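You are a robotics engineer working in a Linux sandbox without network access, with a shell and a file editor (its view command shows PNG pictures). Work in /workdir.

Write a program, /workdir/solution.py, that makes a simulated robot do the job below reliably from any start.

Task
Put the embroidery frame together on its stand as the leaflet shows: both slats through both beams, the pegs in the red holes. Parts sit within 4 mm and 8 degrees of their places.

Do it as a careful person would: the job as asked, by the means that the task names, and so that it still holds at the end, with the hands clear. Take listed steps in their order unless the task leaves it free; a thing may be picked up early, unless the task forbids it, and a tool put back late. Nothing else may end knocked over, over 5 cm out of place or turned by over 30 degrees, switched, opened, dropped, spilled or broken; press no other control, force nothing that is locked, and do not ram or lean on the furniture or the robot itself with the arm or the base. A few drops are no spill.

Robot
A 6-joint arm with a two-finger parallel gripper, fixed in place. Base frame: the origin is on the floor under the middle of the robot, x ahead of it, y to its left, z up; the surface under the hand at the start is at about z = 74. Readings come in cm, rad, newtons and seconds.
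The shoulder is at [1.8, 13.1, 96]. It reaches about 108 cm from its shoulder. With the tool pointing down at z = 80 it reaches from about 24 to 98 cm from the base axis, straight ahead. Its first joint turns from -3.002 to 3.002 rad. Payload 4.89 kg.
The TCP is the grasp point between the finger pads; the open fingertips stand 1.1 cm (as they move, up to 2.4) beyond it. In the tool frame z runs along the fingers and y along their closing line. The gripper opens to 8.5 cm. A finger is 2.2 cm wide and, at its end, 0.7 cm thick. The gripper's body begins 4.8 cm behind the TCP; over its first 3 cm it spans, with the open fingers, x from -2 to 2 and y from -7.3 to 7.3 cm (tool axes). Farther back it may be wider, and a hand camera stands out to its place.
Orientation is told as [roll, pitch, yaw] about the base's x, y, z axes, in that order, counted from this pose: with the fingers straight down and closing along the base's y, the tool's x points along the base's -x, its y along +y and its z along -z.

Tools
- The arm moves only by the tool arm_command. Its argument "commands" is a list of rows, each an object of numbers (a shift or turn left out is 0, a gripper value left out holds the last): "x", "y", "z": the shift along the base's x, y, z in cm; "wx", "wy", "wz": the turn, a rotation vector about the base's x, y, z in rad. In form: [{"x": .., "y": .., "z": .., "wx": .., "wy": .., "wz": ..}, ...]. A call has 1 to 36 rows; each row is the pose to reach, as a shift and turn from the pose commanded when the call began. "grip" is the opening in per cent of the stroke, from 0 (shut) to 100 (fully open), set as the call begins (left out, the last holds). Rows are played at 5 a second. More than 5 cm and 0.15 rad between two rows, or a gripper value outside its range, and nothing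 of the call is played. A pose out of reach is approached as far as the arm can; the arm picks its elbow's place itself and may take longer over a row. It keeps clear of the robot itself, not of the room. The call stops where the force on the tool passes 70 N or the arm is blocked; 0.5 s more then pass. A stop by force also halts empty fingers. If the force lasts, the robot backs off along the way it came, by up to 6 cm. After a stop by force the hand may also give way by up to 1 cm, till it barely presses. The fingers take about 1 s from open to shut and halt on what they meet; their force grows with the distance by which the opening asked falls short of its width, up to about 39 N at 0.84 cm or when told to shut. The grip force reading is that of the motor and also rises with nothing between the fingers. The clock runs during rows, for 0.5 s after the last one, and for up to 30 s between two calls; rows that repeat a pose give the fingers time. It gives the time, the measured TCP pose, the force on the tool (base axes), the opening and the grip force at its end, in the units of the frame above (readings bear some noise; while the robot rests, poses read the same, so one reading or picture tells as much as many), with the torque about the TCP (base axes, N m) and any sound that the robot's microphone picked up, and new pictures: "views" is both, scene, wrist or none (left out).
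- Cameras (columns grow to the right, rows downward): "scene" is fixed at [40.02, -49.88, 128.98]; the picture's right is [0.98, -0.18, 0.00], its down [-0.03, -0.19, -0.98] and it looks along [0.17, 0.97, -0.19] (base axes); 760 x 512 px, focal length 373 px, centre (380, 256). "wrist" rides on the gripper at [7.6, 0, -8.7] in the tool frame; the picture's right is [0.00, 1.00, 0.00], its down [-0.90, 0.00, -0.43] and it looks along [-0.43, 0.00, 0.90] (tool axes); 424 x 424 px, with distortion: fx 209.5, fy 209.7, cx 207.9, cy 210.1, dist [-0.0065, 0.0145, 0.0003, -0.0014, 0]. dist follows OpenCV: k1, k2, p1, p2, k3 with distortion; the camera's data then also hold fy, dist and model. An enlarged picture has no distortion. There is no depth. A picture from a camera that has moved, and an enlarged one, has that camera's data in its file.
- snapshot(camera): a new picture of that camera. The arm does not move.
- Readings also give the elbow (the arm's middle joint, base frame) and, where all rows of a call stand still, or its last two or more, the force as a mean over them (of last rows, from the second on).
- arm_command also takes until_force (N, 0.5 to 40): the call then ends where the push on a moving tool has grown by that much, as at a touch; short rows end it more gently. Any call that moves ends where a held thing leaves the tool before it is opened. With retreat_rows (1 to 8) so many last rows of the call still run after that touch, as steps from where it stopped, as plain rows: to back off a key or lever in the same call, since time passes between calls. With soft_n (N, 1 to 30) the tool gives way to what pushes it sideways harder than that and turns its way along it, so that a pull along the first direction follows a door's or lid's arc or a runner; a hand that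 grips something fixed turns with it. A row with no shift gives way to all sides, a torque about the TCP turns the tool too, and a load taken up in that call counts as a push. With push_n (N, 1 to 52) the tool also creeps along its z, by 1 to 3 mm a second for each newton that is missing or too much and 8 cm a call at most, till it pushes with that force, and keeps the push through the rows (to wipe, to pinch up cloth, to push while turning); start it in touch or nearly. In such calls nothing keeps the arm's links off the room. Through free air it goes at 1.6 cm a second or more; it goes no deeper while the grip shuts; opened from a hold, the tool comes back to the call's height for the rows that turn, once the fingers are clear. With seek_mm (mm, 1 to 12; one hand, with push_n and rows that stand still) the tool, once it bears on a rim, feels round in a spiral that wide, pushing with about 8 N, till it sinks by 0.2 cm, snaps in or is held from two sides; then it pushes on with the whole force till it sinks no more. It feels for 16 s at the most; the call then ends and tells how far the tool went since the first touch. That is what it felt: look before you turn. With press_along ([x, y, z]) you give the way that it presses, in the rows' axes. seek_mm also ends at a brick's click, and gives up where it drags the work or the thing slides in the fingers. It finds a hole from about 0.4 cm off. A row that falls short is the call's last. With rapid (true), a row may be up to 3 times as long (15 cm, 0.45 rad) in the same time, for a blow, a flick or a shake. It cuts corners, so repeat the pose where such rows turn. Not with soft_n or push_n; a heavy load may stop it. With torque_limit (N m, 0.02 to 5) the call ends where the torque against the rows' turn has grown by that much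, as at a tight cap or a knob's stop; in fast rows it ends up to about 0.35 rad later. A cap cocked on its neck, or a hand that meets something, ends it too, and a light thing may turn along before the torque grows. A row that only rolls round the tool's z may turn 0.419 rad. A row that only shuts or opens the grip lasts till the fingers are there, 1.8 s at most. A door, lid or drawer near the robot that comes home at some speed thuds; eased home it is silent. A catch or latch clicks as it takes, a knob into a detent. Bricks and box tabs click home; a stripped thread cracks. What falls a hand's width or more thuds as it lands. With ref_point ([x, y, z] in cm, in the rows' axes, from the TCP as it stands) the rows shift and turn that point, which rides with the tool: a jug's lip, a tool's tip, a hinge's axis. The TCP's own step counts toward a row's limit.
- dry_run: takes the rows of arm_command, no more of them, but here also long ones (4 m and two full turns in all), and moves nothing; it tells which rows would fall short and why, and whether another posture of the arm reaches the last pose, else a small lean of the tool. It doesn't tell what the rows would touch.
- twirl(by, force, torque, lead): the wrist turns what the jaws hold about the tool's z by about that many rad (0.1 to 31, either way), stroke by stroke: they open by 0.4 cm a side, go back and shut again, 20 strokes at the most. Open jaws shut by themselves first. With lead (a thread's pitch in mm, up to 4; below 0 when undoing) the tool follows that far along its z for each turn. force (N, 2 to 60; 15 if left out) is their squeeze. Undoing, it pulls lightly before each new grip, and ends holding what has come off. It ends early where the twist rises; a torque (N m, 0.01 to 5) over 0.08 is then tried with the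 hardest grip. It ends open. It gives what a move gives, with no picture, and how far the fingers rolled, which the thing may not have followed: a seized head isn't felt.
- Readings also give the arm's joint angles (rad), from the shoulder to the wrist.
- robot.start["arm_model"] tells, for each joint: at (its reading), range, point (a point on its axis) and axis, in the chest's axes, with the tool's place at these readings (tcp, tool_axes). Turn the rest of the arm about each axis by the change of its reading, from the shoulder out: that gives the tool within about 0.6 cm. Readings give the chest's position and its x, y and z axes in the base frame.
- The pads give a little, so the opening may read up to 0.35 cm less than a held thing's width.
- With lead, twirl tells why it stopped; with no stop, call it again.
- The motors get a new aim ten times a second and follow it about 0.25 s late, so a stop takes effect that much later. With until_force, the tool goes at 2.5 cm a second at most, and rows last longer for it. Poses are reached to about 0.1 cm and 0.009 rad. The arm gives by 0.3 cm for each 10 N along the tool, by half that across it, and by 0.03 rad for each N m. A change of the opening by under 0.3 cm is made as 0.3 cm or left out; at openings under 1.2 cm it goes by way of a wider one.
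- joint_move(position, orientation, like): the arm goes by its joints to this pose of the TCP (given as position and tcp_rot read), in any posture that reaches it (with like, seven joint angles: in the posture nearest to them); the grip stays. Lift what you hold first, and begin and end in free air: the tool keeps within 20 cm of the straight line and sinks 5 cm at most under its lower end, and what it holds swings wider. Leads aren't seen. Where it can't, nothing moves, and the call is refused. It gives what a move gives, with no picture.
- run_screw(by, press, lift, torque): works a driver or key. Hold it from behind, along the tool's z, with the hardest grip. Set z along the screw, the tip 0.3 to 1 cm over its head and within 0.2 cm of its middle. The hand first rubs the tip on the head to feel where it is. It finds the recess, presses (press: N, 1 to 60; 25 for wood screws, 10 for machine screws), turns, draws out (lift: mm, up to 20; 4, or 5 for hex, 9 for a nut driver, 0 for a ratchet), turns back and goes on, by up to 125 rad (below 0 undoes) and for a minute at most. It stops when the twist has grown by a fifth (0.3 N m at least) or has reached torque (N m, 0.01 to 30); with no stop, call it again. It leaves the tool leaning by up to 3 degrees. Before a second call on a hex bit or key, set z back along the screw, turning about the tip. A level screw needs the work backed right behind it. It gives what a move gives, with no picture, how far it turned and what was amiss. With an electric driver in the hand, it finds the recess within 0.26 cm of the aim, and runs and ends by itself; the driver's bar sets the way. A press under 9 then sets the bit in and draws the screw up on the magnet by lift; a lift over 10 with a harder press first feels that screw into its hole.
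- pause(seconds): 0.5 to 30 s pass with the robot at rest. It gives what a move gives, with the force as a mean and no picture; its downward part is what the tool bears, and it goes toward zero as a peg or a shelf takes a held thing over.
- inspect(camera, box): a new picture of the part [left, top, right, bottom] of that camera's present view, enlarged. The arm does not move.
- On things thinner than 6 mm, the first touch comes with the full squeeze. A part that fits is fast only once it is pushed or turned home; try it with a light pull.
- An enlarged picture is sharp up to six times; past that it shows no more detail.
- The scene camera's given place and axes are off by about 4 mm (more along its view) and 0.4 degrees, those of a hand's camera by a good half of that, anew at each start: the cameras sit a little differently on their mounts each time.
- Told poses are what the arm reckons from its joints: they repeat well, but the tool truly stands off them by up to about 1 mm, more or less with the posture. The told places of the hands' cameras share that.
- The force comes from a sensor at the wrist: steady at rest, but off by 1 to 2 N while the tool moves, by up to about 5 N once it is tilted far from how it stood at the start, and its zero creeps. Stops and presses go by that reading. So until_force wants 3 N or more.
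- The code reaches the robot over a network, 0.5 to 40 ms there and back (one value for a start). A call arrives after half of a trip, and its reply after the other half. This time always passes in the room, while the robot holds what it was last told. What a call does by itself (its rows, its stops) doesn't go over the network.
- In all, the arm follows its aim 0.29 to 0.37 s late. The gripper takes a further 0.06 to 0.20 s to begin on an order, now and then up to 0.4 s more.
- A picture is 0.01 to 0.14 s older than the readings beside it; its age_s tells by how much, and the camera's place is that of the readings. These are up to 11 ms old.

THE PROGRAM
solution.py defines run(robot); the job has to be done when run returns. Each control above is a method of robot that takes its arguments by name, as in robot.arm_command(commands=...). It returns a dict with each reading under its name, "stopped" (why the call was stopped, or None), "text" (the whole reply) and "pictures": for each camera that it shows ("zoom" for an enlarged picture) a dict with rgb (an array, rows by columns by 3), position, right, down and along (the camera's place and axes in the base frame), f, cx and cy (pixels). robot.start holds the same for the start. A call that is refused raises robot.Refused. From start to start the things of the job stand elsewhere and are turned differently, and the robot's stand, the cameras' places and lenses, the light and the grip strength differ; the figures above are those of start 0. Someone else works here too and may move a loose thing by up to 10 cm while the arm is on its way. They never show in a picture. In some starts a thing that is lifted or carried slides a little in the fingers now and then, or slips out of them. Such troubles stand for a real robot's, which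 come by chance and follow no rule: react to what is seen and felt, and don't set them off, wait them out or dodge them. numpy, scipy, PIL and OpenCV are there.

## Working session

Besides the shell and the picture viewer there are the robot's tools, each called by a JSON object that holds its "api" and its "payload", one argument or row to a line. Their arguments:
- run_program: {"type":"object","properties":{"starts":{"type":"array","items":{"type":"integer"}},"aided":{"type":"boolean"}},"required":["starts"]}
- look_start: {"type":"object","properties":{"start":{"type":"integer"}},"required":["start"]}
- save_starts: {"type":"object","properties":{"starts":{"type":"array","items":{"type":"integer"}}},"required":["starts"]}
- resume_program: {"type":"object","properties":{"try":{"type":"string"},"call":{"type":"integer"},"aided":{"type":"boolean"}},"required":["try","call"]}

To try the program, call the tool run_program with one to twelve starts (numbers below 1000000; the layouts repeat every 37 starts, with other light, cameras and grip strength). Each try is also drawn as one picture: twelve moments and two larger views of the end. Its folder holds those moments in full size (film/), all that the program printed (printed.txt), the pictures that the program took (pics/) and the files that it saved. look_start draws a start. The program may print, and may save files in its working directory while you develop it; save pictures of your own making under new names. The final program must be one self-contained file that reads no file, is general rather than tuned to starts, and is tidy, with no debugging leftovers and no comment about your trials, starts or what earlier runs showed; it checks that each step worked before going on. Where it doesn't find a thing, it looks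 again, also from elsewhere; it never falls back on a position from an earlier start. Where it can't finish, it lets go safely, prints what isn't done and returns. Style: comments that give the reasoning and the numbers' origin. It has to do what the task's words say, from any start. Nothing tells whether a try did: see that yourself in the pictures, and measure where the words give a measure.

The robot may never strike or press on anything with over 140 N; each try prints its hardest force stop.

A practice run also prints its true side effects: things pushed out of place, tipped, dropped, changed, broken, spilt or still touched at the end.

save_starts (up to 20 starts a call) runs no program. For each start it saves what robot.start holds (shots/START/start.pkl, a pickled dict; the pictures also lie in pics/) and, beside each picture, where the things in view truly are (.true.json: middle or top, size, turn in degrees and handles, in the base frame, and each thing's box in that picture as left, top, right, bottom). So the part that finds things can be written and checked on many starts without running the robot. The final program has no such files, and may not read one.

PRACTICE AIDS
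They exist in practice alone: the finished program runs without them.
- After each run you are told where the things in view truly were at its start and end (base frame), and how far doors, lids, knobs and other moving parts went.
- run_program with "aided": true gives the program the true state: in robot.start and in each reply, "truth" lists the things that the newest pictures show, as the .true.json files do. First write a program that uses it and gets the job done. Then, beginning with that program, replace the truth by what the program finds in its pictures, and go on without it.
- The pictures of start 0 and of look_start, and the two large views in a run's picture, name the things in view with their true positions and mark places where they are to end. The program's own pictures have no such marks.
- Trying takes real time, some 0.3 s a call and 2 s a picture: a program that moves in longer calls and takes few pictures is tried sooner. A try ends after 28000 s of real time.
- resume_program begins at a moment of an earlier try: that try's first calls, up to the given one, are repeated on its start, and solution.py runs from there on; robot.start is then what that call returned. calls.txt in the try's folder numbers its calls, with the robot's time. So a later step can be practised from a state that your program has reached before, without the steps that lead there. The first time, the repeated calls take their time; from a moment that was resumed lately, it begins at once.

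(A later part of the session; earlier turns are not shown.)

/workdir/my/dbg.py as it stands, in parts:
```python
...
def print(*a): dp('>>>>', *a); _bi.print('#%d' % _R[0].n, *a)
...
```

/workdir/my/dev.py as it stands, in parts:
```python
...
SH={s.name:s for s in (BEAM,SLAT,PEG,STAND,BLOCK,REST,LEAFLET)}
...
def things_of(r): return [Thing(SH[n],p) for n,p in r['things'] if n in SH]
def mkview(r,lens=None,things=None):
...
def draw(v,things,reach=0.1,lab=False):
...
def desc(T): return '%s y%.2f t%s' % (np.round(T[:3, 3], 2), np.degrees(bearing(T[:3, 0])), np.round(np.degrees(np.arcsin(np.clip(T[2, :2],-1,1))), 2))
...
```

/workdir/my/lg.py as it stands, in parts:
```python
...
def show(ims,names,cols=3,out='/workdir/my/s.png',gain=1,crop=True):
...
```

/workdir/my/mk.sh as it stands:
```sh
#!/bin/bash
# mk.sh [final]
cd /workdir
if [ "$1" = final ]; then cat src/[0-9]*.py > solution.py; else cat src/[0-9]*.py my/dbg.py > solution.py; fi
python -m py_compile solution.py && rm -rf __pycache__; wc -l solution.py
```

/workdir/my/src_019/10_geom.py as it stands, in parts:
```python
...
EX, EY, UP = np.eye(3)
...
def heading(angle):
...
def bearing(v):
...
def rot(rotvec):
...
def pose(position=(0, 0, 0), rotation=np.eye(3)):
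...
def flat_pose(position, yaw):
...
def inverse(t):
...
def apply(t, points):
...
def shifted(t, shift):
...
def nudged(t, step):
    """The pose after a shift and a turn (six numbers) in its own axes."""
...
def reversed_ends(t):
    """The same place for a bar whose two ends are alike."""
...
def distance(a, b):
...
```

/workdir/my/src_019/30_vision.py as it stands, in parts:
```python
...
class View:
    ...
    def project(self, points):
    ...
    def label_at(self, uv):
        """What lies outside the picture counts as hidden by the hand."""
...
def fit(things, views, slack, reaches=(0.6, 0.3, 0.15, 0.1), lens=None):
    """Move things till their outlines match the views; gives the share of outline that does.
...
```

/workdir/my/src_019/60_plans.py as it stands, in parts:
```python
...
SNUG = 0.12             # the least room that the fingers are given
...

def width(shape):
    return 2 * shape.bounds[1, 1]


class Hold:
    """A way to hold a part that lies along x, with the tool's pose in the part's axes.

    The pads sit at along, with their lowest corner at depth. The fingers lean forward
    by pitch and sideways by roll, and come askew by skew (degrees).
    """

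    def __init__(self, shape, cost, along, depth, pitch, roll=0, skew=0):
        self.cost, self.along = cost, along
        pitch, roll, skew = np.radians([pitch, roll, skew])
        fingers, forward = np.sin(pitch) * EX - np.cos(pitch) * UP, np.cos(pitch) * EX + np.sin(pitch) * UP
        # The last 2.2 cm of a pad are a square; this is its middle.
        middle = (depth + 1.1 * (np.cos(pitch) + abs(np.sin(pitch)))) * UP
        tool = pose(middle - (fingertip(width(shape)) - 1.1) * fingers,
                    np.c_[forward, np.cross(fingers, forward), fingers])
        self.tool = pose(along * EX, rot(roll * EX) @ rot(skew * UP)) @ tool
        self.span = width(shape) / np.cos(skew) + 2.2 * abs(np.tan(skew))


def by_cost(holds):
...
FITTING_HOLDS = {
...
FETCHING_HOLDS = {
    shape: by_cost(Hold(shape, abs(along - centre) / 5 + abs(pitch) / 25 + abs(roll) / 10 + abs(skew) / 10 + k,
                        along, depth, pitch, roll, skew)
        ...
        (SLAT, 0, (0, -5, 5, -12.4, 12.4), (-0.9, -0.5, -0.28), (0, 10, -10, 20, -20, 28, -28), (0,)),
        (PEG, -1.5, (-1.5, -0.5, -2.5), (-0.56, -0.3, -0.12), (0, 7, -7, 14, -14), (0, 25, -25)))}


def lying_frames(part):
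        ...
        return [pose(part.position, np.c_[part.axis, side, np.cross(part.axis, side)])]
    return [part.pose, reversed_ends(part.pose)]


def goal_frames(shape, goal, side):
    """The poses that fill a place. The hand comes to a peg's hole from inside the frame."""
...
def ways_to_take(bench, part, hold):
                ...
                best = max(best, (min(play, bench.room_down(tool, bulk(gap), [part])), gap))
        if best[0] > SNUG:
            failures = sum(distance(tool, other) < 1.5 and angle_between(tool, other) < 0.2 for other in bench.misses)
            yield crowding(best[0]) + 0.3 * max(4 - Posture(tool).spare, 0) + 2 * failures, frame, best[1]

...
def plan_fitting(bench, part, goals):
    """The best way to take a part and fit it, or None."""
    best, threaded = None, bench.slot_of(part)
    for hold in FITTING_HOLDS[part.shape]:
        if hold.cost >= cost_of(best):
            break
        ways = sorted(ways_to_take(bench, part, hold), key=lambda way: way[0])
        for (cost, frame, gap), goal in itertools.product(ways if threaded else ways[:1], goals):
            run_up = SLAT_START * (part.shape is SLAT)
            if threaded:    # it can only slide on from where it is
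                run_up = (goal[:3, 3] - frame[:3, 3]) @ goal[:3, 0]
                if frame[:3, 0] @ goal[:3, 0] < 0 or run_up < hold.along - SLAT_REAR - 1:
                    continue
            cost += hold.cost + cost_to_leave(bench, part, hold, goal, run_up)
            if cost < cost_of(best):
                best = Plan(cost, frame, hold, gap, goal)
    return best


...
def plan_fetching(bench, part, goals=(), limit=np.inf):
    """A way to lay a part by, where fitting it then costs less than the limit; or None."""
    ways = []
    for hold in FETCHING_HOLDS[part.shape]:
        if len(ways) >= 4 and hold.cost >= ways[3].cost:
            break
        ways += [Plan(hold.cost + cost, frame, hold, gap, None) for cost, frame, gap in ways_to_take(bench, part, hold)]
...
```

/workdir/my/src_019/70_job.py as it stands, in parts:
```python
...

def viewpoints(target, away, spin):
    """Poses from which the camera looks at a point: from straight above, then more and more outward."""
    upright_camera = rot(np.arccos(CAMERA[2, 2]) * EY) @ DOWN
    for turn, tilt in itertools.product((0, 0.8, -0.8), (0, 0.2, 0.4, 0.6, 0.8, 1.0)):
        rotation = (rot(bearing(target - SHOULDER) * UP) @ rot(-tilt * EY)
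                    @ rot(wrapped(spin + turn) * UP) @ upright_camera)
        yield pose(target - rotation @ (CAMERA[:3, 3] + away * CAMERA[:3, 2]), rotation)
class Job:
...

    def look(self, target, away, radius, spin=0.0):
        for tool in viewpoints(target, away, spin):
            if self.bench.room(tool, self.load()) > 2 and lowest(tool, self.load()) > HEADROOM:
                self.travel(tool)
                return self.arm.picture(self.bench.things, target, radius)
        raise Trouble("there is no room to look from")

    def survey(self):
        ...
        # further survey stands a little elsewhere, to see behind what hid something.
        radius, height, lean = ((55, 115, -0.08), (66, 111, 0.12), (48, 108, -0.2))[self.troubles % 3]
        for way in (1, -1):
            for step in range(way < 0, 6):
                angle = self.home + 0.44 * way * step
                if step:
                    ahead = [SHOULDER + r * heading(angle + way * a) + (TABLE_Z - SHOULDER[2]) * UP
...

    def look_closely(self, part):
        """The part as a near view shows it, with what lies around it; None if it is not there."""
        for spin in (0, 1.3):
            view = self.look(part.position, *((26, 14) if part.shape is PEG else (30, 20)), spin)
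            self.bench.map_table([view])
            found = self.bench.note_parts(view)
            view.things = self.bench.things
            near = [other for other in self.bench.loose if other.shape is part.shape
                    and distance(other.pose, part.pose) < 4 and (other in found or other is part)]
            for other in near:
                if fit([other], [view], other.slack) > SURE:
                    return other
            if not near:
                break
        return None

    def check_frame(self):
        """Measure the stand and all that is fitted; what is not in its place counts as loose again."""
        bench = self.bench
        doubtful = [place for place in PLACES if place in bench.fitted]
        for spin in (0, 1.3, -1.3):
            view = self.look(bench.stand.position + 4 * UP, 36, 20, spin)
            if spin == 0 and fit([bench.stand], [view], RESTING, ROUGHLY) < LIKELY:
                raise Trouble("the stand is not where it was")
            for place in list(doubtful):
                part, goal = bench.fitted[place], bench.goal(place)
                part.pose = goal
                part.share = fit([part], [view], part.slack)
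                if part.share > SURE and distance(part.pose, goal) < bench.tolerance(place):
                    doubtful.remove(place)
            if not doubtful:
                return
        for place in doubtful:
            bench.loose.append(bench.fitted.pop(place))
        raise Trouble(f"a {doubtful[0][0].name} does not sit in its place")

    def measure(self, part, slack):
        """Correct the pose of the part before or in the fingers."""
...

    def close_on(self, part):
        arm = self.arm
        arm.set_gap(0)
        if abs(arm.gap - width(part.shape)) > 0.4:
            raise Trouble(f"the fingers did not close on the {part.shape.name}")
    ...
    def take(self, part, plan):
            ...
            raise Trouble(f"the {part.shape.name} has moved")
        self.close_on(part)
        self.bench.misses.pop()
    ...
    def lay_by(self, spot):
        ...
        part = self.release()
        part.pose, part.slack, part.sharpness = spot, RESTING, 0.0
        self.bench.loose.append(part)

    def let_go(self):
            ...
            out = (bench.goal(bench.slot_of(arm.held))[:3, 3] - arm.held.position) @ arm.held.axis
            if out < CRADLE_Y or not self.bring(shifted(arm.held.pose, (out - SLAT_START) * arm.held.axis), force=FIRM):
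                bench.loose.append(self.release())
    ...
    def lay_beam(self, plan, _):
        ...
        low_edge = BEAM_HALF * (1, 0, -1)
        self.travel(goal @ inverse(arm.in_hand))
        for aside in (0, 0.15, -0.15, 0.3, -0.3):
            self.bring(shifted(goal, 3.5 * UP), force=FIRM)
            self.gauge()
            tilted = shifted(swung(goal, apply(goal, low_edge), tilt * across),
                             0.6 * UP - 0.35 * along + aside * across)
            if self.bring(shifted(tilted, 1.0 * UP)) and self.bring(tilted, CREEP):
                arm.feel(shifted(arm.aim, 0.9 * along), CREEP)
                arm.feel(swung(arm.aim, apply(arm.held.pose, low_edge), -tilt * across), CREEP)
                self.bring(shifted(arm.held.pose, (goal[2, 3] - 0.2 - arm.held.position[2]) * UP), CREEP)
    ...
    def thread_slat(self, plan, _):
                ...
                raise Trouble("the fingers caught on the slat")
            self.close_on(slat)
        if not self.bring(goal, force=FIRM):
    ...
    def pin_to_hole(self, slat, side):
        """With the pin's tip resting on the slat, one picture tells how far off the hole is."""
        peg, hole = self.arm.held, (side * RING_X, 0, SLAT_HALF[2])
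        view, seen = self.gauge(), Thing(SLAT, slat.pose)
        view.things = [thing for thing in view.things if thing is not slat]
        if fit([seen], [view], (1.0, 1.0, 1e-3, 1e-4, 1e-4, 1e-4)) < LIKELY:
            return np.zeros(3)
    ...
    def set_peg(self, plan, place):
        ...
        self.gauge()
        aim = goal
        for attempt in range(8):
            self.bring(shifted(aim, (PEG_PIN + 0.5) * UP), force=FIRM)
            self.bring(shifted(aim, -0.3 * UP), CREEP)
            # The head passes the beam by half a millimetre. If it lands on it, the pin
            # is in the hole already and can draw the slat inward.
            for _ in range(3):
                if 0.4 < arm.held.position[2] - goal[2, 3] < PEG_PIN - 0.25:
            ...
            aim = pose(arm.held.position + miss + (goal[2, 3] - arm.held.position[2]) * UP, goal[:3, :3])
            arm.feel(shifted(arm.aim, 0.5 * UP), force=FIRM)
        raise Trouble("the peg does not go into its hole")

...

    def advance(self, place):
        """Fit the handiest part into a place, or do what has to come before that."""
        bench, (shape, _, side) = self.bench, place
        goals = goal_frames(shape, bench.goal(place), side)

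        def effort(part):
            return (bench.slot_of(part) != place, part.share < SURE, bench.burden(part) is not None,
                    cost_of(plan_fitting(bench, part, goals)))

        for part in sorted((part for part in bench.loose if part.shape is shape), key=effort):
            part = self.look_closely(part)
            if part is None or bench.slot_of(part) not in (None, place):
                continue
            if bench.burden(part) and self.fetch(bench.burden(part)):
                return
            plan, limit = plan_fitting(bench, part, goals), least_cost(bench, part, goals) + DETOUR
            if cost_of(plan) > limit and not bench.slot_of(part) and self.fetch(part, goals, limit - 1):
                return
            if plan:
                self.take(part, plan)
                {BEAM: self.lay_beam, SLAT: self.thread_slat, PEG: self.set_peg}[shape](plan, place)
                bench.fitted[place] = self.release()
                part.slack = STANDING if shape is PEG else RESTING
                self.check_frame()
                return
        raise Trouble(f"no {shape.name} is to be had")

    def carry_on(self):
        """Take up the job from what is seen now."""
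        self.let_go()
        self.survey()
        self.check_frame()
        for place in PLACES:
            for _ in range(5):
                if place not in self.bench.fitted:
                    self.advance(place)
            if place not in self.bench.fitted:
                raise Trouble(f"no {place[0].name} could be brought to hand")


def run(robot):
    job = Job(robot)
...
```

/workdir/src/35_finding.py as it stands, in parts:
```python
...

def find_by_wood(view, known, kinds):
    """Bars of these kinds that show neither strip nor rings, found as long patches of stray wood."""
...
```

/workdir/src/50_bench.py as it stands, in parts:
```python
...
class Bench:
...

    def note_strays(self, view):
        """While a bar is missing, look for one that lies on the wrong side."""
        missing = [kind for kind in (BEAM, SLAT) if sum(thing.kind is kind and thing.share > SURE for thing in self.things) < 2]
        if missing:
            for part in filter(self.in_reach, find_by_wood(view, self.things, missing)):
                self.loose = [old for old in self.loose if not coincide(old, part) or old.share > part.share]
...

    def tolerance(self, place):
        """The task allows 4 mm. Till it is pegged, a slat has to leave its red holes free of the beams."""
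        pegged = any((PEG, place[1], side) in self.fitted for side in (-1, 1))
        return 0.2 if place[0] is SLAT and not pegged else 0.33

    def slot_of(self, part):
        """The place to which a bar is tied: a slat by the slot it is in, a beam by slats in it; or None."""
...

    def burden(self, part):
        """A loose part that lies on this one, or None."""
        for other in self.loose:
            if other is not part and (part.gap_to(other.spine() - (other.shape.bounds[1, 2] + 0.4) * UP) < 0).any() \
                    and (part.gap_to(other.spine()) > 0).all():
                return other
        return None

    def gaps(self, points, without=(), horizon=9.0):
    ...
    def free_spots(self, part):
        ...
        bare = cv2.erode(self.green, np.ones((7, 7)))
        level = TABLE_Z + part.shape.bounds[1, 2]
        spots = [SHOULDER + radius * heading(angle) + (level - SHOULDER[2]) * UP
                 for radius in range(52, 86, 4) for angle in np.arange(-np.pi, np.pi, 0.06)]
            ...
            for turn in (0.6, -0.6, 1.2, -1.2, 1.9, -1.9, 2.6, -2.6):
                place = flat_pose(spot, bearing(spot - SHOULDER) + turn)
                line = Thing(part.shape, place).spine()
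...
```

```bash
cd /workdir && python - <<'EOF'
import re
def sub(path, old, new, count=1):
    s = open(path).read()
    assert s.count(old) >= 1, (path, old[:60])
    open(path, 'w').write(s.replace(old, new, count))

p = 'src/60_plans.py'
sub(p, '''def width(shape):
    return 2 * shape.bounds[1, 1]


class Hold:
    """A way to hold a part that lies along x, with the tool's pose in the part's axes.

    The pads sit at along, with their lowest corner at depth. The fingers lean forward
    by pitch and sideways by roll, and come askew by skew (degrees).
    """

    def __init__(self, shape, cost, along, depth, pitch, roll=0, skew=0):
        self.cost, self.along = cost, along
        pitch, roll, skew = np.radians([pitch, roll, skew])
        fingers, forward = np.sin(pitch) * EX - np.cos(pitch) * UP, np.cos(pitch) * EX + np.sin(pitch) * UP
        # The last 2.2 cm of a pad are a square; this is its middle.
        middle = (depth + 1.1 * (np.cos(pitch) + abs(np.sin(pitch)))) * UP
        tool = pose(middle - (fingertip(width(shape)) - 1.1) * fingers,
                    np.c_[forward, np.cross(fingers, forward), fingers])
        self.tool = pose(along * EX, rot(roll * EX) @ rot(skew * UP)) @ tool
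        self.span = width(shape) / np.cos(skew) + 2.2 * abs(np.tan(skew))
''', '''class Hold:
    """A way to hold a part that lies along x, with the tool's pose in the part's axes.

    The pads sit at along and aside, with their lowest corner at depth. The fingers lean
    forward by pitch and sideways by roll, and come askew by skew (degrees; 90 is end to end).
    """

    def __init__(self, shape, cost, along, depth, pitch, roll=0, skew=0, aside=0.0):
        self.cost, self.along = cost, along
        self.width = np.ptp(shape.bounds[:, int(abs(skew) != 90)])
        pitch, roll, skew, askew = np.radians([pitch, roll, skew, (skew + 45) % 90 - 45])
        fingers, forward = np.sin(pitch) * EX - np.cos(pitch) * UP, np.cos(pitch) * EX + np.sin(pitch) * UP
        # The last 2.2 cm of a pad are a square; this is its middle.
        middle = (depth + 1.1 * (np.cos(pitch) + abs(np.sin(pitch)))) * UP
        tool = pose(middle - (fingertip(self.width) - 1.1) * fingers,
                    np.c_[forward, np.cross(fingers, forward), fingers])
        self.tool = pose((along, aside, 0), rot(roll * EX) @ rot(skew * UP)) @ tool
        self.span = self.width / np.cos(askew) + 2.2 * abs(np.tan(askew))
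''')
sub(p, '''        (PEG, -1.5, (-1.5, -0.5, -2.5), (-0.56, -0.3, -0.12), (0, 7, -7, 14, -14), (0, 25, -25)))}
''', '''        (PEG, -1.5, (-1.5, -0.5, -2.5), (-0.56, -0.3, -0.12), (0, 7, -7, 14, -14), (0, 25, -25)),
        (TOPPLED_BEAM, 0, (0, -5, 5), (0.3,), (0, 10, -10, 20, -20), (0, 180)),
        (SLAT_ON_EDGE, 0, (0, -5, 5, -9, 9), (0.0,), (0, 10, -10, 20, -20), (0, 180)))}

# A peg that has rolled up against something leaves no room at its side, but at its ends.
FETCHING_HOLDS[PEG] = by_cost(FETCHING_HOLDS[PEG] + [
    Hold(PEG, 3 + abs(aside) + abs(pitch) / 25, (PEG_PIN - PEG_HEAD) / 2, -0.5, pitch, 0, skew, aside)
    for aside in (0, 0.7, -0.7) for pitch in (0, 20, -20, 40, -40) for skew in (90, -90)])
''')
sub(p, "abs(roll) / 10 + abs(skew) / 10 + k,", "abs(roll) / 10 + abs(skew) % 180 / 10 + k,")
sub(p, '''    return [part.pose, reversed_ends(part.pose)]


def goal_frames''', '''    return [part.pose] + [reversed_ends(part.pose)] * (part.shape not in RIGHTED)


def goal_frames''')
sub(p, '''        if best[0] > SNUG:
            failures''', '''        # On the way up the fingers are shut, and may not catch under anything either.
        if best[0] > SNUG and bench.room_down(tool, bulk(hold.span), [part]) >= 0:
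            failures''')
sub(p, '''    best, threaded = None, bench.slot_of(part)
    for hold in FITTING_HOLDS[part.shape]:
        if hold.cost >= cost_of(best):
            break
        ways = sorted(ways_to_take(bench, part, hold), key=lambda way: way[0])
        for (cost, frame, gap), goal in itertools.product(ways if threaded else ways[:1], goals):
            run_up = SLAT_START * (part.shape is SLAT)
            if threaded:    # it can only slide on from where it is
                run_up = (goal[:3, 3] - frame[:3, 3]) @ goal[:3, 0]
                if frame[:3, 0] @ goal[:3, 0] < 0 or run_up < hold.along - SLAT_REAR - 1:
                    continue
''', '''    best, threaded = None, bench.slot_of(part)
    if part.shape in RIGHTED or bench.is_covered(part):
        return None
    for hold in FITTING_HOLDS[part.shape]:
        if hold.cost >= cost_of(best):
            break
        ways = sorted(ways_to_take(bench, part, hold), key=lambda way: way[0])
        for (cost, frame, gap), goal in itertools.product(ways if threaded else ways[:1], goals):
            run_up = SLAT_START * (part.shape is SLAT)
            if threaded and frame[:3, 0] @ goal[:3, 0] < 0:
                continue
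            if threaded and run_up:     # it can only slide on from where it is
                run_up = (goal[:3, 3] - frame[:3, 3]) @ goal[:3, 0]
                if run_up < hold.along - SLAT_REAR - 1:
                    continue
''')
sub(p, '''    ways = []
    for hold in FETCHING_HOLDS[part.shape]:''', '''    ways = []
    if bench.slot_of(part) or bench.is_covered(part):
        return None
    for hold in FETCHING_HOLDS[part.shape]:''')

p = 'src/50_bench.py'
sub(p, '''    def burden(self, part):
        """A loose part that lies on this one, or None."""
        for other in self.loose:
            if other is not part and (part.gap_to(other.spine() - (other.shape.bounds[1, 2] + 0.4) * UP) < 0).any() \\
                    and (part.gap_to(other.spine()) > 0).all():
                return other
        return None
''', '''    def hindrances(self, part, place):
        """Loose parts to be moved first: those that lie on this one, and pegs that it would come to hide."""
        shadow = Thing(place[0], shifted(self.goal(place), -CRADLE_FLOOR * UP))
        for other in self.loose:
            spine = other.spine()
            lies_on = part.gap_to(spine - (other.shape.bounds[1, 2] + 0.4) * UP).min() < 0 < part.gap_to(spine).min()
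            if lies_on or other.shape is PEG and place[0] is not PEG and shadow.gap_to(spine).min() < 4:
                yield other

    def is_covered(self, part):
        """Whether the frame reaches over a peg, so that lifting that would lift the frame."""
        if part.shape is not PEG or abs(part.axis[2]) > 0.8:
            return False
        column = (apply(part.pose, PEG.filling) + np.arange(1.6, 8, 0.6)[:, None, None] * UP).reshape(-1, 3)
        return any(thing.gap_to(column).min() < -0.1 for thing in self.fitted.values())
''')
sub(p, '''        level = TABLE_Z + part.shape.bounds[1, 2]
''', '''        level, roll = TABLE_Z + part.shape.bounds[1, 2], 0.0
        if part.shape in RIGHTED:
            # It is let go well past its tipping point, with the lower finger just clear of the table.
            level, roll = TABLE_Z + part.shape.bounds[1, 1] + 1.3, 1.0
''')
sub(p, "place = flat_pose(spot, bearing(spot - SHOULDER) + turn)", "place = pose(spot, rot((bearing(spot - SHOULDER) + turn) * UP) @ rot(roll * EX))")
sub(p, '''    def note_strays(self, view):
        """While a bar is missing, look for one that lies on the wrong side."""
        missing = [kind for kind in (BEAM, SLAT) if sum(thing.kind is kind and thing.share > SURE for thing in self.things) < 2]
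        if missing:
''', '''    def is_missing(self, kind):
        known = sum(thing.kind is kind and thing.share > SURE for thing in self.things)
        return known < sum(place[0] is kind for place in PLACES)

    def note_strays(self, view):
        """While a bar is missing, look for one that lies on the wrong side."""
        missing = [kind for kind in (BEAM, SLAT) if self.is_missing(kind)]
        if missing:
''')

p = 'src/70_job.py'
sub(p, '''def viewpoints(target, away, spin):
    """Poses from which the camera looks at a point: from straight above, then more and more outward."""
    upright_camera = rot(np.arccos(CAMERA[2, 2]) * EY) @ DOWN
    for turn, tilt in itertools.product((0, 0.8, -0.8), (0, 0.2, 0.4, 0.6, 0.8, 1.0)):
        rotation = (rot(bearing(target - SHOULDER) * UP) @ rot(-tilt * EY)
''', '''def viewpoints(target, away, spin, slant):
    """Poses from which the camera looks at a point: from above at a slant, then more and more outward."""
    upright_camera = rot(np.arccos(CAMERA[2, 2]) * EY) @ DOWN
    for turn, tilt in itertools.product((0, 0.8, -0.8), (0, 0.2, 0.4, 0.6, 0.8, 1.0)):
        rotation = (rot(slant) @ rot(bearing(target - SHOULDER) * UP) @ rot(-tilt * EY)
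''')
sub(p, '''    def look(self, target, away, radius, spin=0.0):
        for tool in viewpoints(target, away, spin):
            if self.bench.room(tool, self.load()) > 2 and lowest(tool, self.load()) > HEADROOM:
                self.travel(tool)
                return self.arm.picture(self.bench.things, target, radius)
        raise Trouble("there is no room to look from")
''', '''    def look(self, target, away, radius, spin=0.0, slant=np.zeros(3)):
        """A picture of a ball round the target; the slant (a rotation vector) is lessened where room is short."""
        for share in (1.0, 0.5, 0.0):
            for tool in viewpoints(target, away, spin, share * slant):
                if self.bench.room(tool, self.load()) > 2 and lowest(tool, self.load()) > HEADROOM:
                    self.travel(tool)
                    return self.arm.picture(self.bench.things, target, radius)
        raise Trouble("there is no room to look from")

    def scan(self, *how):
        """Look, and bring the bench up to date with what shows."""
        view = self.look(*how)
        self.bench.map_table([view])
        self.bench.note_parts(view)
        self.bench.note_strays(view)
        return view
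''')
sub(p, '''        radius, height, lean = ((55, 115, -0.08), (66, 111, 0.12), (48, 108, -0.2))[self.troubles % 3]
        for way in (1, -1):
            for step in range(way < 0, 6):
                angle = self.home + 0.44 * way * step
''', '''        radius, height, lean = ((55, 115, -0.08), (66, 111, 0.12), (48, 108, -0.2))[self.troubles % 3]
        for way in (1, -1):
            for step in range(way < 0, 8):
                angle = self.home + 0.33 * (way * step + (0, 0.3, -0.3, 0.5)[self.troubles % 4])
''')
s = open(p).read()
a, b = s.index('    def look_closely'), s.index('    def measure')
s = s[:a] + '''    def look_closely(self, part):
        """The part as near views show it, with what lies around it; None if it is not there."""
        bench, (away, radius) = self.bench, (26, 14) if part.shape is PEG else (30, 20)
        for spin in (0, 1.3):
            view = self.scan(part.position, away, radius, spin)
            near = [other for other in bench.loose if other.kind is part.kind and distance(other.pose, part.pose) < 4]
            if not near:
                return None
            part, views = min(near, key=lambda other: distance(other.pose, part.pose)), [view]
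            if part.slack is ANYHOW:    # how it leans shows only from its two sides
                views += [self.look(part.position, away, radius, spin, k * part.axis) for k in (0.4, -0.4)]
            part.share = fit([part], views, part.slack, ROUGHLY[1:] + (0.1,))
            if part.share > SURE:
                if part.shape is TOPPLED_BEAM and blue_on_side(views, part, -1) > blue_on_side(views, part, 1):
                    part.pose = reversed_ends(part.pose)
                part.slack = RESTING if part.slack is ANYHOW else part.slack
                return part
        bench.loose.remove(part)
        return None

    def check_frame(self):
        """Measure the stand and what is in it, from above and at a slant; again if anything seems amiss."""
        bench, views = self.bench, []
        middle = bench.stand.position + CRADLE_FLOOR * UP
        for spin, slant in ((0, 0), (1.3, 0.45), (-1.3, -0.45)):
            views.append(self.look(middle, 36, 20, spin, slant * heading(bearing(bench.stand.axis) + 0.5)))
            if fit([bench.stand], views, RESTING, ROUGHLY) < LIKELY:
                raise Trouble("the stand is not where it was")
            if len(views) > 1 and not (amiss := bench.review(views)):
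                return
        for place, part in amiss.items():
            del bench.fitted[place]
            bench.loose += [part] * (part.share > LIKELY)
        raise Trouble(f"a {part.shape.name} does not sit in its place")

''' + s[b:]
open(p, 'w').write(s)

sub('src/50_bench.py', '''    def slot_of(self, part):''', '''    def review(self, views):
        """Note which places the views show filled; gives the parts that have left theirs.

        Beams carry slats and slats carry pegs, so each kind is judged only once the one before is complete.
        """
        amiss = {}
        for shape in (BEAM, SLAT, PEG):
            places = [place for place in PLACES if place[0] is shape]
            for place in places:
                goal = self.goal(place)
                part = Thing(shape, goal, ANYHOW)
                others = [thing for thing in self.things if thing.kind is not shape or not coincide(thing, part)]
                for view in views:
                    view.things = others
                part.share = fit([part], views, ANYHOW)
                off = apply(inverse(goal), part.spine()) - apply(inverse(part.pose), part.spine())
                if part.share > SURE and np.linalg.norm(off, axis=1).max() < self.tolerance(place):
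                    # Its height being as it should be, it is measured best as resting there.
                    part.pose, part.slack = goal, STANDING if shape is PEG else RESTING
                    fit([part], views, part.slack)
                    self.fitted[place] = part
                    self.loose = [thing for thing in self.loose if thing in others]
                elif place in self.fitted:
                    amiss[place] = part
            if amiss or not all(place in self.fitted for place in places):
                break
        return amiss

    def slot_of(self, part):''')
sub('src/35_finding.py', '''def find_by_wood(''', '''def blue_on_side(views, beam, side):
    """How much of the strip shows on one side of a toppled beam."""
    line = apply(beam.pose, np.linspace((-5, side * BEAM_HALF[1], 0), (5, side * BEAM_HALF[1], 0), 20))
    return max((view.label_at(view.project(line)) == BLUE).mean() for view in views
               if side * apply(inverse(beam.pose), view.eye)[1] > 0 or view is views[0])


def find_by_wood(''')

p = 'src/70_job.py'
sub(p, '''    def close_on(self, part):
        arm = self.arm
        arm.set_gap(0)
        if abs(arm.gap - width(part.shape)) > 0.4:''', '''    def close_on(self, part, hold):
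        arm = self.arm
        arm.set_gap(0)
        if abs(arm.gap - hold.width) > 0.4:''')
sub(p, "self.close_on(part)", "self.close_on(part, plan.hold)")
sub(p, "self.close_on(slat)", "self.close_on(slat, plan.hold)")
sub(p, '''        part.pose, part.slack, part.sharpness = spot, RESTING, 0.0
        self.bench.loose.append(part)
''', '''        if part.shape in RIGHTED:       # it tips over as the lower finger is drawn from under it
            self.arm.feel(nudged(self.arm.aim, (0, 0, -3.5, 0, 0, 0)), force=FIRM)
            self.scan(spot[:3, 3], 34, 24)
        else:
            part.pose, part.slack, part.sharpness = spot, RESTING, 0.0
            self.bench.loose.append(part)
''')
sub(p, '''            if out < CRADLE_Y or not self.bring(''', '''            if out < CRADLE_Y or not self.bring(''')
sub(p, '''        self.travel(goal @ inverse(arm.in_hand))
        for aside in (0, 0.15, -0.15, 0.3, -0.3):
            self.bring(shifted(goal, 3.5 * UP), force=FIRM)
''', '''        if self.bench.slot_of(arm.held):    # with slats through it, it is raised no more than it has to be
            hover = CRADLE_WALL + 0.4
        else:
            hover = 3.5
            self.travel(goal @ inverse(arm.in_hand))
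        for aside in (0, 0.15, -0.15, 0.3, -0.3):
            self.bring(shifted(goal, hover * UP), force=FIRM)
''')
sub(p, '''        peg, hole = self.arm.held, (side * RING_X, 0, SLAT_HALF[2])
        view, seen = self.gauge(), Thing(SLAT, slat.pose)
        view.things = [thing for thing in view.things if thing is not slat]
''', '''        peg, hole, seen = self.arm.held, (side * RING_X, 0, SLAT_HALF[2]), Thing(SLAT, slat.pose)
        view = self.arm.picture([thing for thing in self.bench.things if thing is not slat] + [peg], peg.position, 4.0)
''')
sub(p, '''        self.gauge()
        aim = goal
        for attempt in range(8):
            self.bring(shifted(aim, (PEG_PIN + 0.5) * UP), force=FIRM)
            self.bring(shifted(aim, -0.3 * UP), CREEP)
''', '''        aim = goal
        for attempt in range(8):
            self.gauge()
            self.bring(shifted(aim, (PEG_PIN + 0.5) * UP), force=FIRM)
            # A firm push lets the pin's chamfer slide into a hole that it only half meets.
            self.bring(shifted(aim, -0.3 * UP), CREEP, FIRM)
''')
sub(p, '''            arm.feel(shifted(arm.aim, 0.5 * UP), force=FIRM)
        raise Trouble("the peg does not''', '''            arm.feel(shifted(arm.aim, (goal[2, 3] + PEG_PIN + 0.9 - arm.held.position[2]) * UP), force=FIRM)
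        raise Trouble("the peg does not''')
s = open(p).read()
a, b = s.index('    def advance'), s.index('def run(')
s = s[:a] + '''    def advance(self, place):
        """Fit the handiest part into a place, or do one thing that has to come before that."""
        bench, (shape, _, side) = self.bench, place
        goals = goal_frames(shape, bench.goal(place), side)

        def effort(part):
            return (bench.slot_of(part) != place, part.share < SURE, len(list(bench.hindrances(part, place))),
                    cost_of(plan_fitting(bench, part, goals)))

        for part in sorted((part for part in bench.loose if part.kind is shape), key=effort):
            for other in list(bench.hindrances(part, place)):
                other = self.look_closely(other)
                if other is None or other in bench.hindrances(part, place) and self.fetch(other):
                    return
            part = self.look_closely(part)
            if part is None or part.shape in RIGHTED and self.fetch(part):
                return
            if part.shape in RIGHTED or bench.slot_of(part) not in (None, place):
                continue
            plan, limit = plan_fitting(bench, part, goals), least_cost(bench, part, goals) + DETOUR
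            if cost_of(plan) > limit and self.fetch(part, goals, limit - 1):
                return
            if plan:
                self.take(part, plan)
                {BEAM: self.lay_beam, SLAT: self.thread_slat, PEG: self.set_peg}[shape](plan, place)
                bench.fitted[place] = self.release()
                self.check_frame()
                return
        raise Trouble(f"no {shape.name} is to be had")

    def carry_on(self):
        """Take up the job from what is seen now."""
        self.let_go()
        self.survey()
        self.check_frame()
        for place in PLACES:
            for _ in range(8):
                if place not in self.bench.fitted:
                    self.advance(place)
            if place not in self.bench.fitted:
                raise Trouble(f"no {place[0].name} could be brought to hand")


''' + s[b:]
open(p, 'w').write(s)
EOF
python --version; cat my/dev.py my/t4.py
```

```text
Python 3.13.15
import sys,glob,pickle; sys.path.insert(0,'/workdir/my')
from lg import show
def lib(upto='99'):
    return ''.join(open(f).read() for f in sorted(glob.glob('/workdir/src/[0-9]*.py')) if f.split('/')[-1][:2]<=upto)
exec(compile(lib(),'lib','exec'))
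np.set_printoptions(suppress=True,linewidth=200)
SH={s.name:s for s in (BEAM,SLAT,PEG,STAND,BLOCK,REST,LEAFLET)}
def folder(run): return sorted(glob.glob(f'/workdir/runs/{run}' if '_' in run else f'/workdir/runs/{run}*'))[0]
def load(run): return pickle.load(open(folder(run)+'/log.pkl','rb'))
def things_of(r): return [Thing(SH[n],p) for n,p in r['things'] if n in SH]
def mkview(r,lens=None,things=None):
    if lens is None: lens=Lens(r['seat']); lens.balance=r['balance']
    v=View(r['picture'],lens,r['carrier'],r['gap'],things_of(r) if things is None else things); v.rec=r; return v
PAL=np.array([[90,90,90],[0,140,0],[240,200,100],[110,60,20],[255,0,0],[0,0,255],[255,255,255],[0,0,0]],np.uint8)
def draw(v,things,reach=0.1,lab=False):
    im=PAL[v.labels].copy() if lab else np.clip(v.rgb*1.3,0,255).astype(np.uint8)
    if not lab: im[v.labels==HAND]=im[v.labels==HAND]//2+np.array([30,0,40],np.uint8)
    for t in things:
        s=outline_samples(v,t)
        if not s or not len(s[0]): continue
        own,at,n,r,c=s; sc=v.f/np.linalg.norm(t.position-v.camera[:3,3]); off=find_edges(v,at,n,c,max(1.5,reach*sc))
        for a,o in zip(at,off): cv2.circle(im,(int(a[0]*16),int(a[1]*16)),12,(255,0,255) if np.isnan(o) else (0,255,255) if abs(o)<max(1.2,.06*sc) else (255,255,0),-1,cv2.LINE_AA,4)
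    return im
def desc(T): return '%s y%.2f t%s' % (np.round(T[:3, 3], 2), np.degrees(bearing(T[:3, 0])), np.round(np.degrees(np.arcsin(np.clip(T[2, :2],-1,1))), 2))
def d6(T): return '%s %s' % (np.round(T[:3, 3], 2), np.round(np.degrees(rotvec(T)), 2))
from dev import *
import os,time; os.chdir('/workdir')
from lay import L
D=np.radians
def bench_of(s):
    b=Bench(); th=L[s][1]; sl=[]
    for t in th:
        c=np.array(t['centre'],float); y=D(t['yaw']); n=t['name']
        if n=='frame stand': b.fixtures.append(Thing(STAND,flat_pose((*c[:2],74),y+np.pi/2)))
        if n=='peg block': b.fixtures.append(Thing(BLOCK,flat_pose((*c[:2],74),y+np.pi/2)))
        if n=='frame beam': b.loose.append(Thing(BEAM,flat_pose((*c[:2],75.55),y+np.pi/2)))
        if n=='frame slat': b.loose.append(Thing(SLAT,flat_pose(c,y))); sl.append((c,y))
        if n=='frame peg':
            b.loose.append(Thing(PEG,flat_pose(c+0.7*heading(y+np.pi/2),y+np.pi/2) if t['tilt']>45 else upright(c-0.7*UP)))
    c=(sl[0][0]+sl[1][0])/2; b.fixtures.append(Thing(REST,flat_pose((*c[:2],74),sl[0][1])))
    st=b.stand; x=st.axis*np.sign(st.axis@(st.position-SHOULDER)); 
    own=MAP_CELLS-st.position[:2]; u=own@x[:2]; v=own@np.cross(UP,x)[:2]
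    b.green=((u>-18)&(u<40)&(abs(v)<62)).astype(np.uint8); b.fence=ConvexHull(np.vstack([MAP_CELLS[b.green>0],(SHOULDER+circle(50))[:,:2]])).equations
    return b
def hd(p):
    t=p.hold.tool; return 'c%.1f a%.0f z%s g%.1f'%(p.cost,p.hold.along,np.round(t[:3,2],1),p.gap)
for s in map(int,sys.argv[1:]) if sys.argv[1:] else range(37):
    b=bench_of(s); out=[]; t0=time.time()
    for place in PLACES:
        shape,end,side=place; goal=b.goal(place); goals=goal_frames(shape,goal,side)
        c=[p for p in b.loose if p.shape is shape]
        if not c: out.append('none'); continue
        pl=[plan_fitting(b,p,goals) for p in c]; k=int(np.argmin([p.cost if p else 1e9 for p in pl])); part=c[k]; p=pl[k]
        lim=least_cost(b,part,goals)+DETOUR
        if cost_of(p)>lim:
            f=plan_fetching(b,part,goals,lim-1)
            out.append(shape.name[0].upper()+' FETCH '+(hd(f) if f else 'IMPOSSIBLE r%.0f'%np.hypot(*(part.position-SHOULDER)[:2])))
        else: out.append(shape.name[0]+('%.1f'%p.cost if p.cost<2.5 else '['+hd(p)+']'))
        b.loose.remove(part); part.pose=goal; b.fitted[place]=part
    print(s,'%.0fs'%(time.time()-t0),' | '.join(out),flush=True)
```

```bash
cd /workdir && python - <<'EOF'
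def sub(path, old, new, count=1):
    s = open(path).read()
    assert s.count(old) >= 1, (path, old[:60])
    open(path, 'w').write(s.replace(old, new, count))
p='src/50_bench.py'
sub(p, '''    def tolerance(self, place):
        """The task allows 4 mm. Till it is pegged, a slat has to leave its red holes free of the beams."""
        pegged = any((PEG, place[1], side) in self.fitted for side in (-1, 1))
        return 0.2 if place[0] is SLAT and not pegged else 0.33
''', '''    def sits_in(self, part, place):
        """The task allows 4 mm. Till it is pegged, a slat has to leave its red holes free of the beams."""
        pegged = any((PEG, place[1], side) in self.fitted for side in (-1, 1))
        off = apply(inverse(self.goal(place)), part.spine()) - apply(inverse(part.pose), part.spine())
        return np.linalg.norm(off, axis=1).max() < 0.35 and (part.shape is not SLAT or pegged or abs(off[0, 0]) < 0.2)
''')
sub(p, '''                off = apply(inverse(goal), part.spine()) - apply(inverse(part.pose), part.spine())
                if part.share > SURE and np.linalg.norm(off, axis=1).max() < self.tolerance(place):
''', '''                if part.share > SURE and self.sits_in(part, place):
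''')
EOF
my/mk.sh; cd my; cat > t11.py <<'EOF'
from dev import *
SH.update({s.name:s for s in RIGHTED})
log=load('019_start2')
for r in log:
    if r['n'] in (98,134,136,):
        v=mkview(r); print(r['n'], r['where'], [(n, desc(p)) for n,p in r['things'] if n in('slat','beam')])
print([ (r['n'], r['where'][:12]) for r in log if r['n']>85])
EOF
python t11.py; timeout 500 python t4.py 7 12 2 5 9
```

```text
1861 solution.py
98 survey<carry_on<run []
134 look<look_closely<advance [('beam', '[64.44 53.62 79.55] y50.17 t[0. 0.]'), ('beam', '[51.43 64.4  79.55] y50.16 t[ 0. -0.]'), ('slat', '[52.83 52.85 79.55] y140.49 t[0. 0.]'), ('slat', '[81.48 33.32 74.4 ] y-29.50 t[ 0. -0.]'), ('slat', '[77.85 24.25 74.4 ] y-63.11 t[-0.  0.]')]
136 look<look_closely<advance [('beam', '[64.44 53.62 79.55] y50.17 t[0. 0.]'), ('beam', '[51.43 64.4  79.55] y50.16 t[ 0. -0.]'), ('slat', '[52.83 52.85 79.55] y140.49 t[0. 0.]'), ('slat', '[81.48 33.32 74.4 ] y-29.50 t[ 0. -0.]'), ('slat', '[76.92 23.91 74.4 ] y-60.11 t[0. 0.]')]
[(87, 'measure<take'), (92, 'survey<carry'), (94, 'survey<carry'), (96, 'survey<carry'), (98, 'survey<carry'), (100, 'survey<carry'), (102, 'look<check_f'), (104, 'look<look_cl'), (106, 'measure<take'), (108, 'measure<take'), (112, 'measure<gaug'), (114, 'measure<gaug'), (117, 'measure<gaug'), (121, 'measure<gaug'), (123, 'measure<gaug'), (128, 'look<check_f'), (130, 'look<look_cl'), (132, 'look<look_cl'), (134, 'look<look_cl'), (136, 'look<look_cl'), (138, 'survey<carry'), (140, 'survey<carry'), (142, 'survey<carry'), (144, 'survey<carry'), (146, 'survey<carry'), (148, 'look<check_f'), (150, 'look<look_cl'), (152, 'look<look_cl'), (154, 'look<look_cl'), (156, 'look<look_cl'), (158, 'survey<carry'), (160, 'survey<carry'), (162, 'survey<carry'), (164, 'survey<carry'),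 (166, 'survey<carry'), (168, 'look<check_f'), (170, 'look<look_cl'), (172, 'look<look_cl'), (174, 'look<look_cl'), (176, 'look<look_cl'), (178, 'survey<carry'), (180, 'survey<carry'), (182, 'survey<carry'), (184, 'survey<carry'), (186, 'survey<carry'), (188, 'look<check_f'), (190, 'look<look_cl'), (192, 'look<look_cl'), (194, 'look<look_cl'), (196, 'look<look_cl')]
7 24s b0.0 | b0.8 | S FETCH c2.6 a0 z[ 0.   0.2 -1. ] g4.2 | S FETCH c5.5 a12 z[ 0.   0.5 -0.9] g4.2 | p1.1 | P FETCH c0.0 a-2 z[ 0.  0. -1.] g3.0 | P FETCH c2.3 a-0 z[ 0.   0.1 -1. ] g3.0 | P FETCH c4.5 a-1 z[ 0.   0.3 -0.9] g6.2
12 8s b0.0 | b0.0 | s1.4 | s2.1 | p1.1 | p1.1 | P FETCH IMPOSSIBLE r72 | P FETCH c1.2 a-2 z[-0.3  0.  -0.9] g3.0
2 12s b2.3 | b0.0 | s1.4 | s[c3.6 a-12 z[-0.3  0.  -0.9] g4.2] | p1.1 | p1.1 | P FETCH c1.2 a-2 z[-0.3  0.  -0.9] g3.0 | P FETCH c0.0 a-2 z[ 0.  0. -1.] g3.0
5 8s b1.0 | b0.0 | s1.4 | s2.5 | p1.1 | p1.1 | P FETCH c0.0 a-2 z[ 0.  0. -1.] g3.0 | P FETCH c1.8 a-0 z[ 0.3  0.  -0.9] g3.0
9 5s b0.0 | b0.0 | s1.4 | s1.4 | p1.1 | p2.0 | p1.8 | P FETCH c0.8 a-2 z[-0.3  0.  -0.9] g3.0
```

```bash
cd /workdir/my; cat > t11.py <<'EOF'
from dev import *
import time
SH.update({s.name:s for s in RIGHTED})
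log=load('019_start2'); R={r['n']:r for r in log}
known=[t for t in things_of(R[134]) if t.position[2]>75 and t.shape is not PEG or t.shape in (STAND,REST,BLOCK,LEAFLET)]
ims=[]
for n in (98,100,134,136,144,146,164,166):
    v=mkview(R[n],things=known); t0=time.time()
    f=find_parts(v,known); g=find_by_wood(v,known,[SLAT,BEAM])
    print(n,'%.1fs'%(time.time()-t0),[(t.shape.name,desc(t.pose),round(t.share,2)) for t in f if t.shape is not PEG],'| wood',[(t.shape.name,desc(t.pose),round(t.share,2)) for t in g])
    ims.append(draw(v,g))
show(ims[:6],3) if 0 else cv2.imwrite('s.png',np.vstack([np.hstack([cv2.resize(i,(500,500)) for i in ims[k:k+3]]) for k in (0,3)])[...,::-1])
EOF
python t11.py; grep -i -A12 "end" ../runs/019_start2/*.txt | grep -i slat | head
```

```text
98 0.8s [('slat', '[79.42 32.93 76.3 ] y-29.57 t[-0. -0.]', np.float64(0.77))] | wood []
100 0.7s [('slat', '[77.85 24.25 74.4 ] y-63.11 t[-0.  0.]', np.float64(0.49)), ('slat', '[79.71 33.21 76.3 ] y-29.53 t[-0.  0.]', np.float64(0.77))] | wood [('slat on edge', '[44.1  35.6  75.13] y-44.79 t[-1.32  1.94]', np.float64(0.46))]
134 0.2s [] | wood [('slat on edge', '[76.18 23.3  76.39] y-59.62 t[-5.25 -2.37]', np.float64(0.68))]
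136 0.2s [] | wood [('slat on edge', '[76.23 23.38 76.38] y120.24 t[ 4.62 -0.03]', np.float64(0.74))]
144 1.0s [] | wood []
146 0.0s [] | wood []
164 1.2s [] | wood [('slat on edge', '[76.11 23.26 76.44] y-59.32 t[-5.55 -1.98]', np.float64(0.57))]
166 0.0s [] | wood []
```

View /workdir/my/s.png

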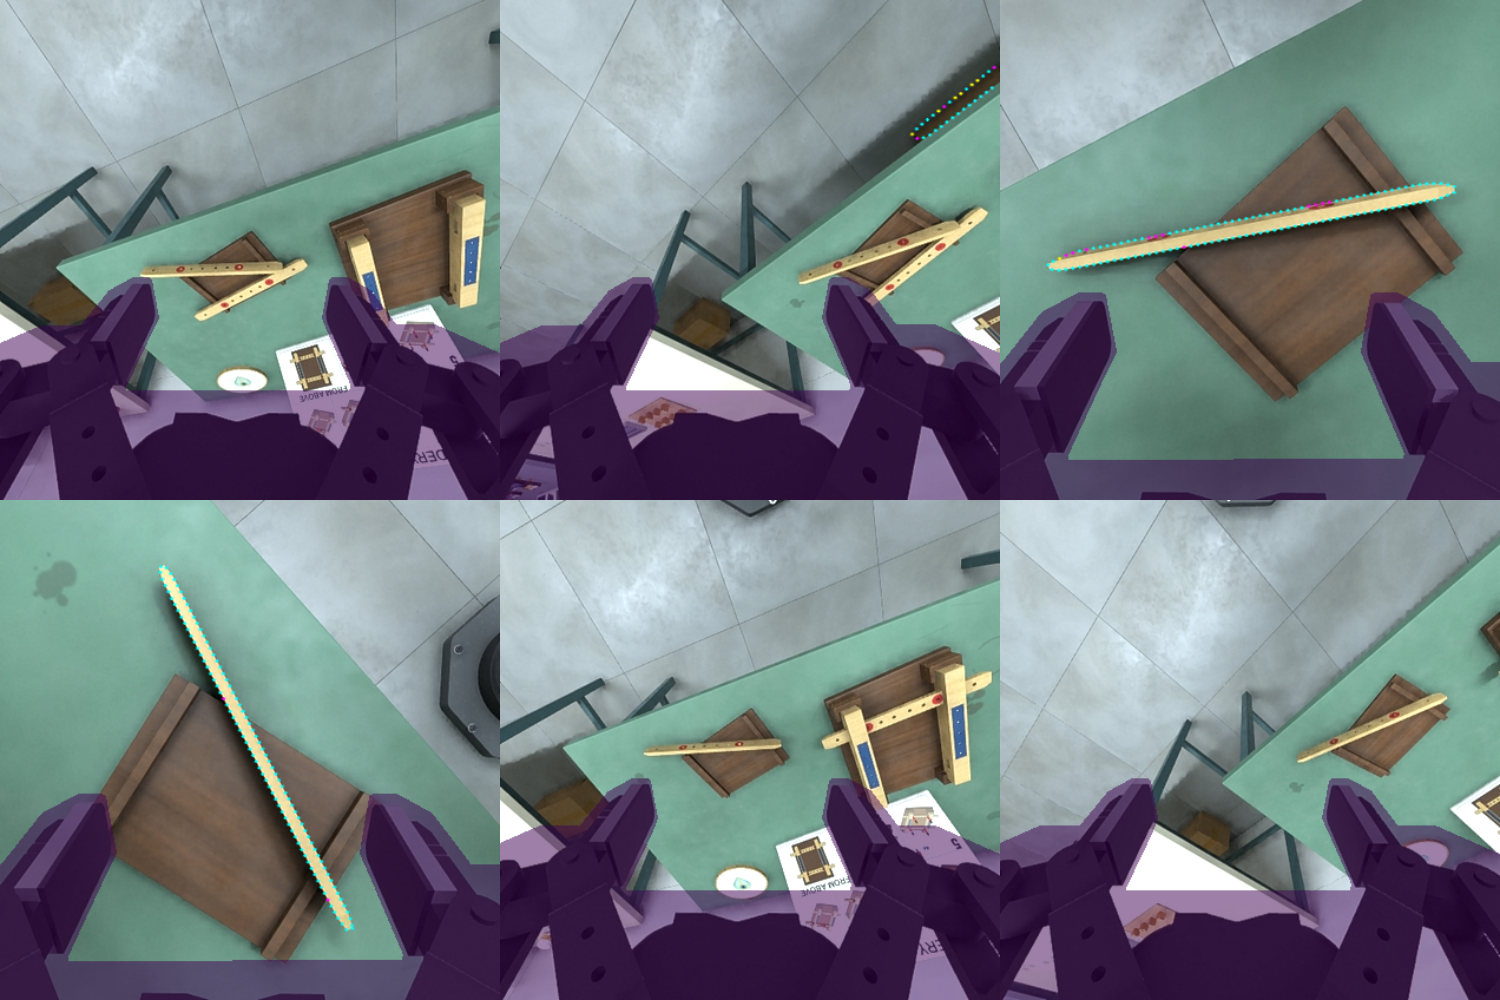

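```bash
cd /workdir/my; cat > t12.py <<'EOF'
from dev import *
import time
SH.update({s.name:s for s in RIGHTED})
log=load('019_start2'); R={r['n']:r for r in log}
known=[t for t in things_of(R[134]) if t.position[2]>75 and t.shape is not PEG or t.shape in (STAND,REST,BLOCK,LEAFLET)]
import dev
ob=dev.best_of
def bo(view,shape,guesses):
    for g in guesses:
        p=ob(view,shape,[g]); print('   ',shape.name,desc(g[0]),'->',desc(p.pose),round(p.share,2), lies_soundly(p,view.things))
    return ob(view,shape,guesses)
dev.best_of=bo
ims=[]
for n in (144,146):
    v=mkview(R[n],things=known); print(n)
    g=dev.find_by_wood(v,known,[SLAT])
    T=Thing(SLAT_ON_EDGE,flat_pose((76.2,23.35,76.39),np.radians(-59.7))@pose(rotation=rot(np.radians(5)*EY)))
    print(fit([T],[v],ANYHOW), desc(T.pose))
    u=v.project(T.position).astype(int)
    for lab in (0,1): ims.append(cv2.resize(draw(v,[T],lab=lab)[max(u[1]-70,0):u[1]+70,max(u[0]-120,0):u[0]+120],(720,420),interpolation=cv2.INTER_NEAREST))
cv2.imwrite('s.png',np.vstack([np.hstack(ims[:2]),np.hstack(ims[2:])])[...,::-1])
EOF
python t12.py
```

```text
144
    slat on edge [49.85 46.59 78.68] y-46.70 t[-12.68   0.  ] -> [50.   46.71 78.75] y-51.15 t[-13.06  -0.94] -0.05 True
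    slat on edge [51.64 43.13 75.3 ] y-41.93 t[0. 0.] -> [51.83 43.32 75.42] y-39.99 t[ 0.21 -0.05] -0.02 True
    slat on edge [52.03 42.64 75.3 ] y-40.26 t[0. 0.] -> [52.21 42.86 75.43] y-40.42 t[-0.01 -0.05] -0.05 True
    slat on edge [46.36 50.29 79.65] y-46.70 t[-15.91   0.  ] -> [46.76 50.59 79.82] y-51.23 t[-16.25  -1.13] -0.06 True
    slat on edge [45.49 48.81 75.3 ] y-40.34 t[0. 0.] -> [45.44 48.75 75.27] y-39.86 t[0.05 0.01] -0.03 True
    slat on edge [45.35 48.27 75.3 ] y-38.36 t[0. 0.] -> [45.59 48.59 75.48] y-40.32 t[-0.23 -0.07] -0.02 True
    slat [49.67 47.31 79.07] y-46.70 t[-15.11   0.  ] -> [49.89 47.48 79.17] y-49.11 t[-15.32  -0.61] -0.07 True
    slat [52.36 42.25 74.4 ] y-38.53 t[0. 0.] -> [52.48 42.43 74.5 ] y-41.46 t[-0.34 -0.  ] -0.07 True
    slat [46.5  50.67 80.45] y-46.70 t[-15.64   0.  ] -> [46.62 50.67 80.47] y-44.64 t[-15.41   0.53] -0.03 True
    slat [46.44 50.02 79.93] y-48.04 t[-19.29   0.  ] -> [46.73 50.22 80.05] y-61.64 t[-19.97  -4.31] -0.06 True
    slat [45.19 47.85 74.4 ] y-38.15 t[0. 0.] -> [45.19 47.85 74.4 ] y-38.15 t[-0. -0.] -0.08 True
    slat on edge [66.62 62.69 81.38] y-71.74 t[18.78  0.  ] -> [67.07 62.93 81.73] y-78.71 t[17.46  2.14] -0.06 True
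    slat on edge [69.27 57.09 82.4 ] y-53.52 t[0. 0.] -> [69.13 57.   82.23] y-49.13 t[ 1.1  -0.02] -0.04 True
    slat on edge [61.18 76.95 77.04] y-58.97 t[6.56 0.  ] -> [61.05 76.86 76.9 ] y-62.13 t[5.82 0.36] -0.04 True
    slat on edge [58.16 72.12 82.4 ] y-53.52 t[0. 0.] -> [58.08 72.06 82.31] y-57.34 t[-0.87 -0.02] -0.0 True
    slat [66.88 64.34 80.19] y-72.19 t[19.29  0.  ] -> [67.43 64.91 81.16] y-68.06 t[20.73 -1.23] -0.26 False
    slat [69.53 58.19 81.5 ] y-53.52 t[0. 0.] -> [69.36 58.08 81.32] y-49.40 t[1.02 0.01] -0.06 True
    slat [61.6  78.02 75.95] y-58.69 t[5.71 0.  ] -> [61.67 77.82 75.78] y-59.38 t[4.4  0.03] -0.06 True
    slat [58.56 73.02 81.5 ] y-53.52 t[0. 0.] -> [58.43 72.92 81.34] y-56.06 t[-0.6  -0.03] -0.04 True
0.7748538011695906 [76.03 23.19 76.48] y-59.39 t[-5.19 -1.65]
146
0.834795321637427 [76.26 23.29 76.55] y-59.62 t[-4.67 -1.47]
```

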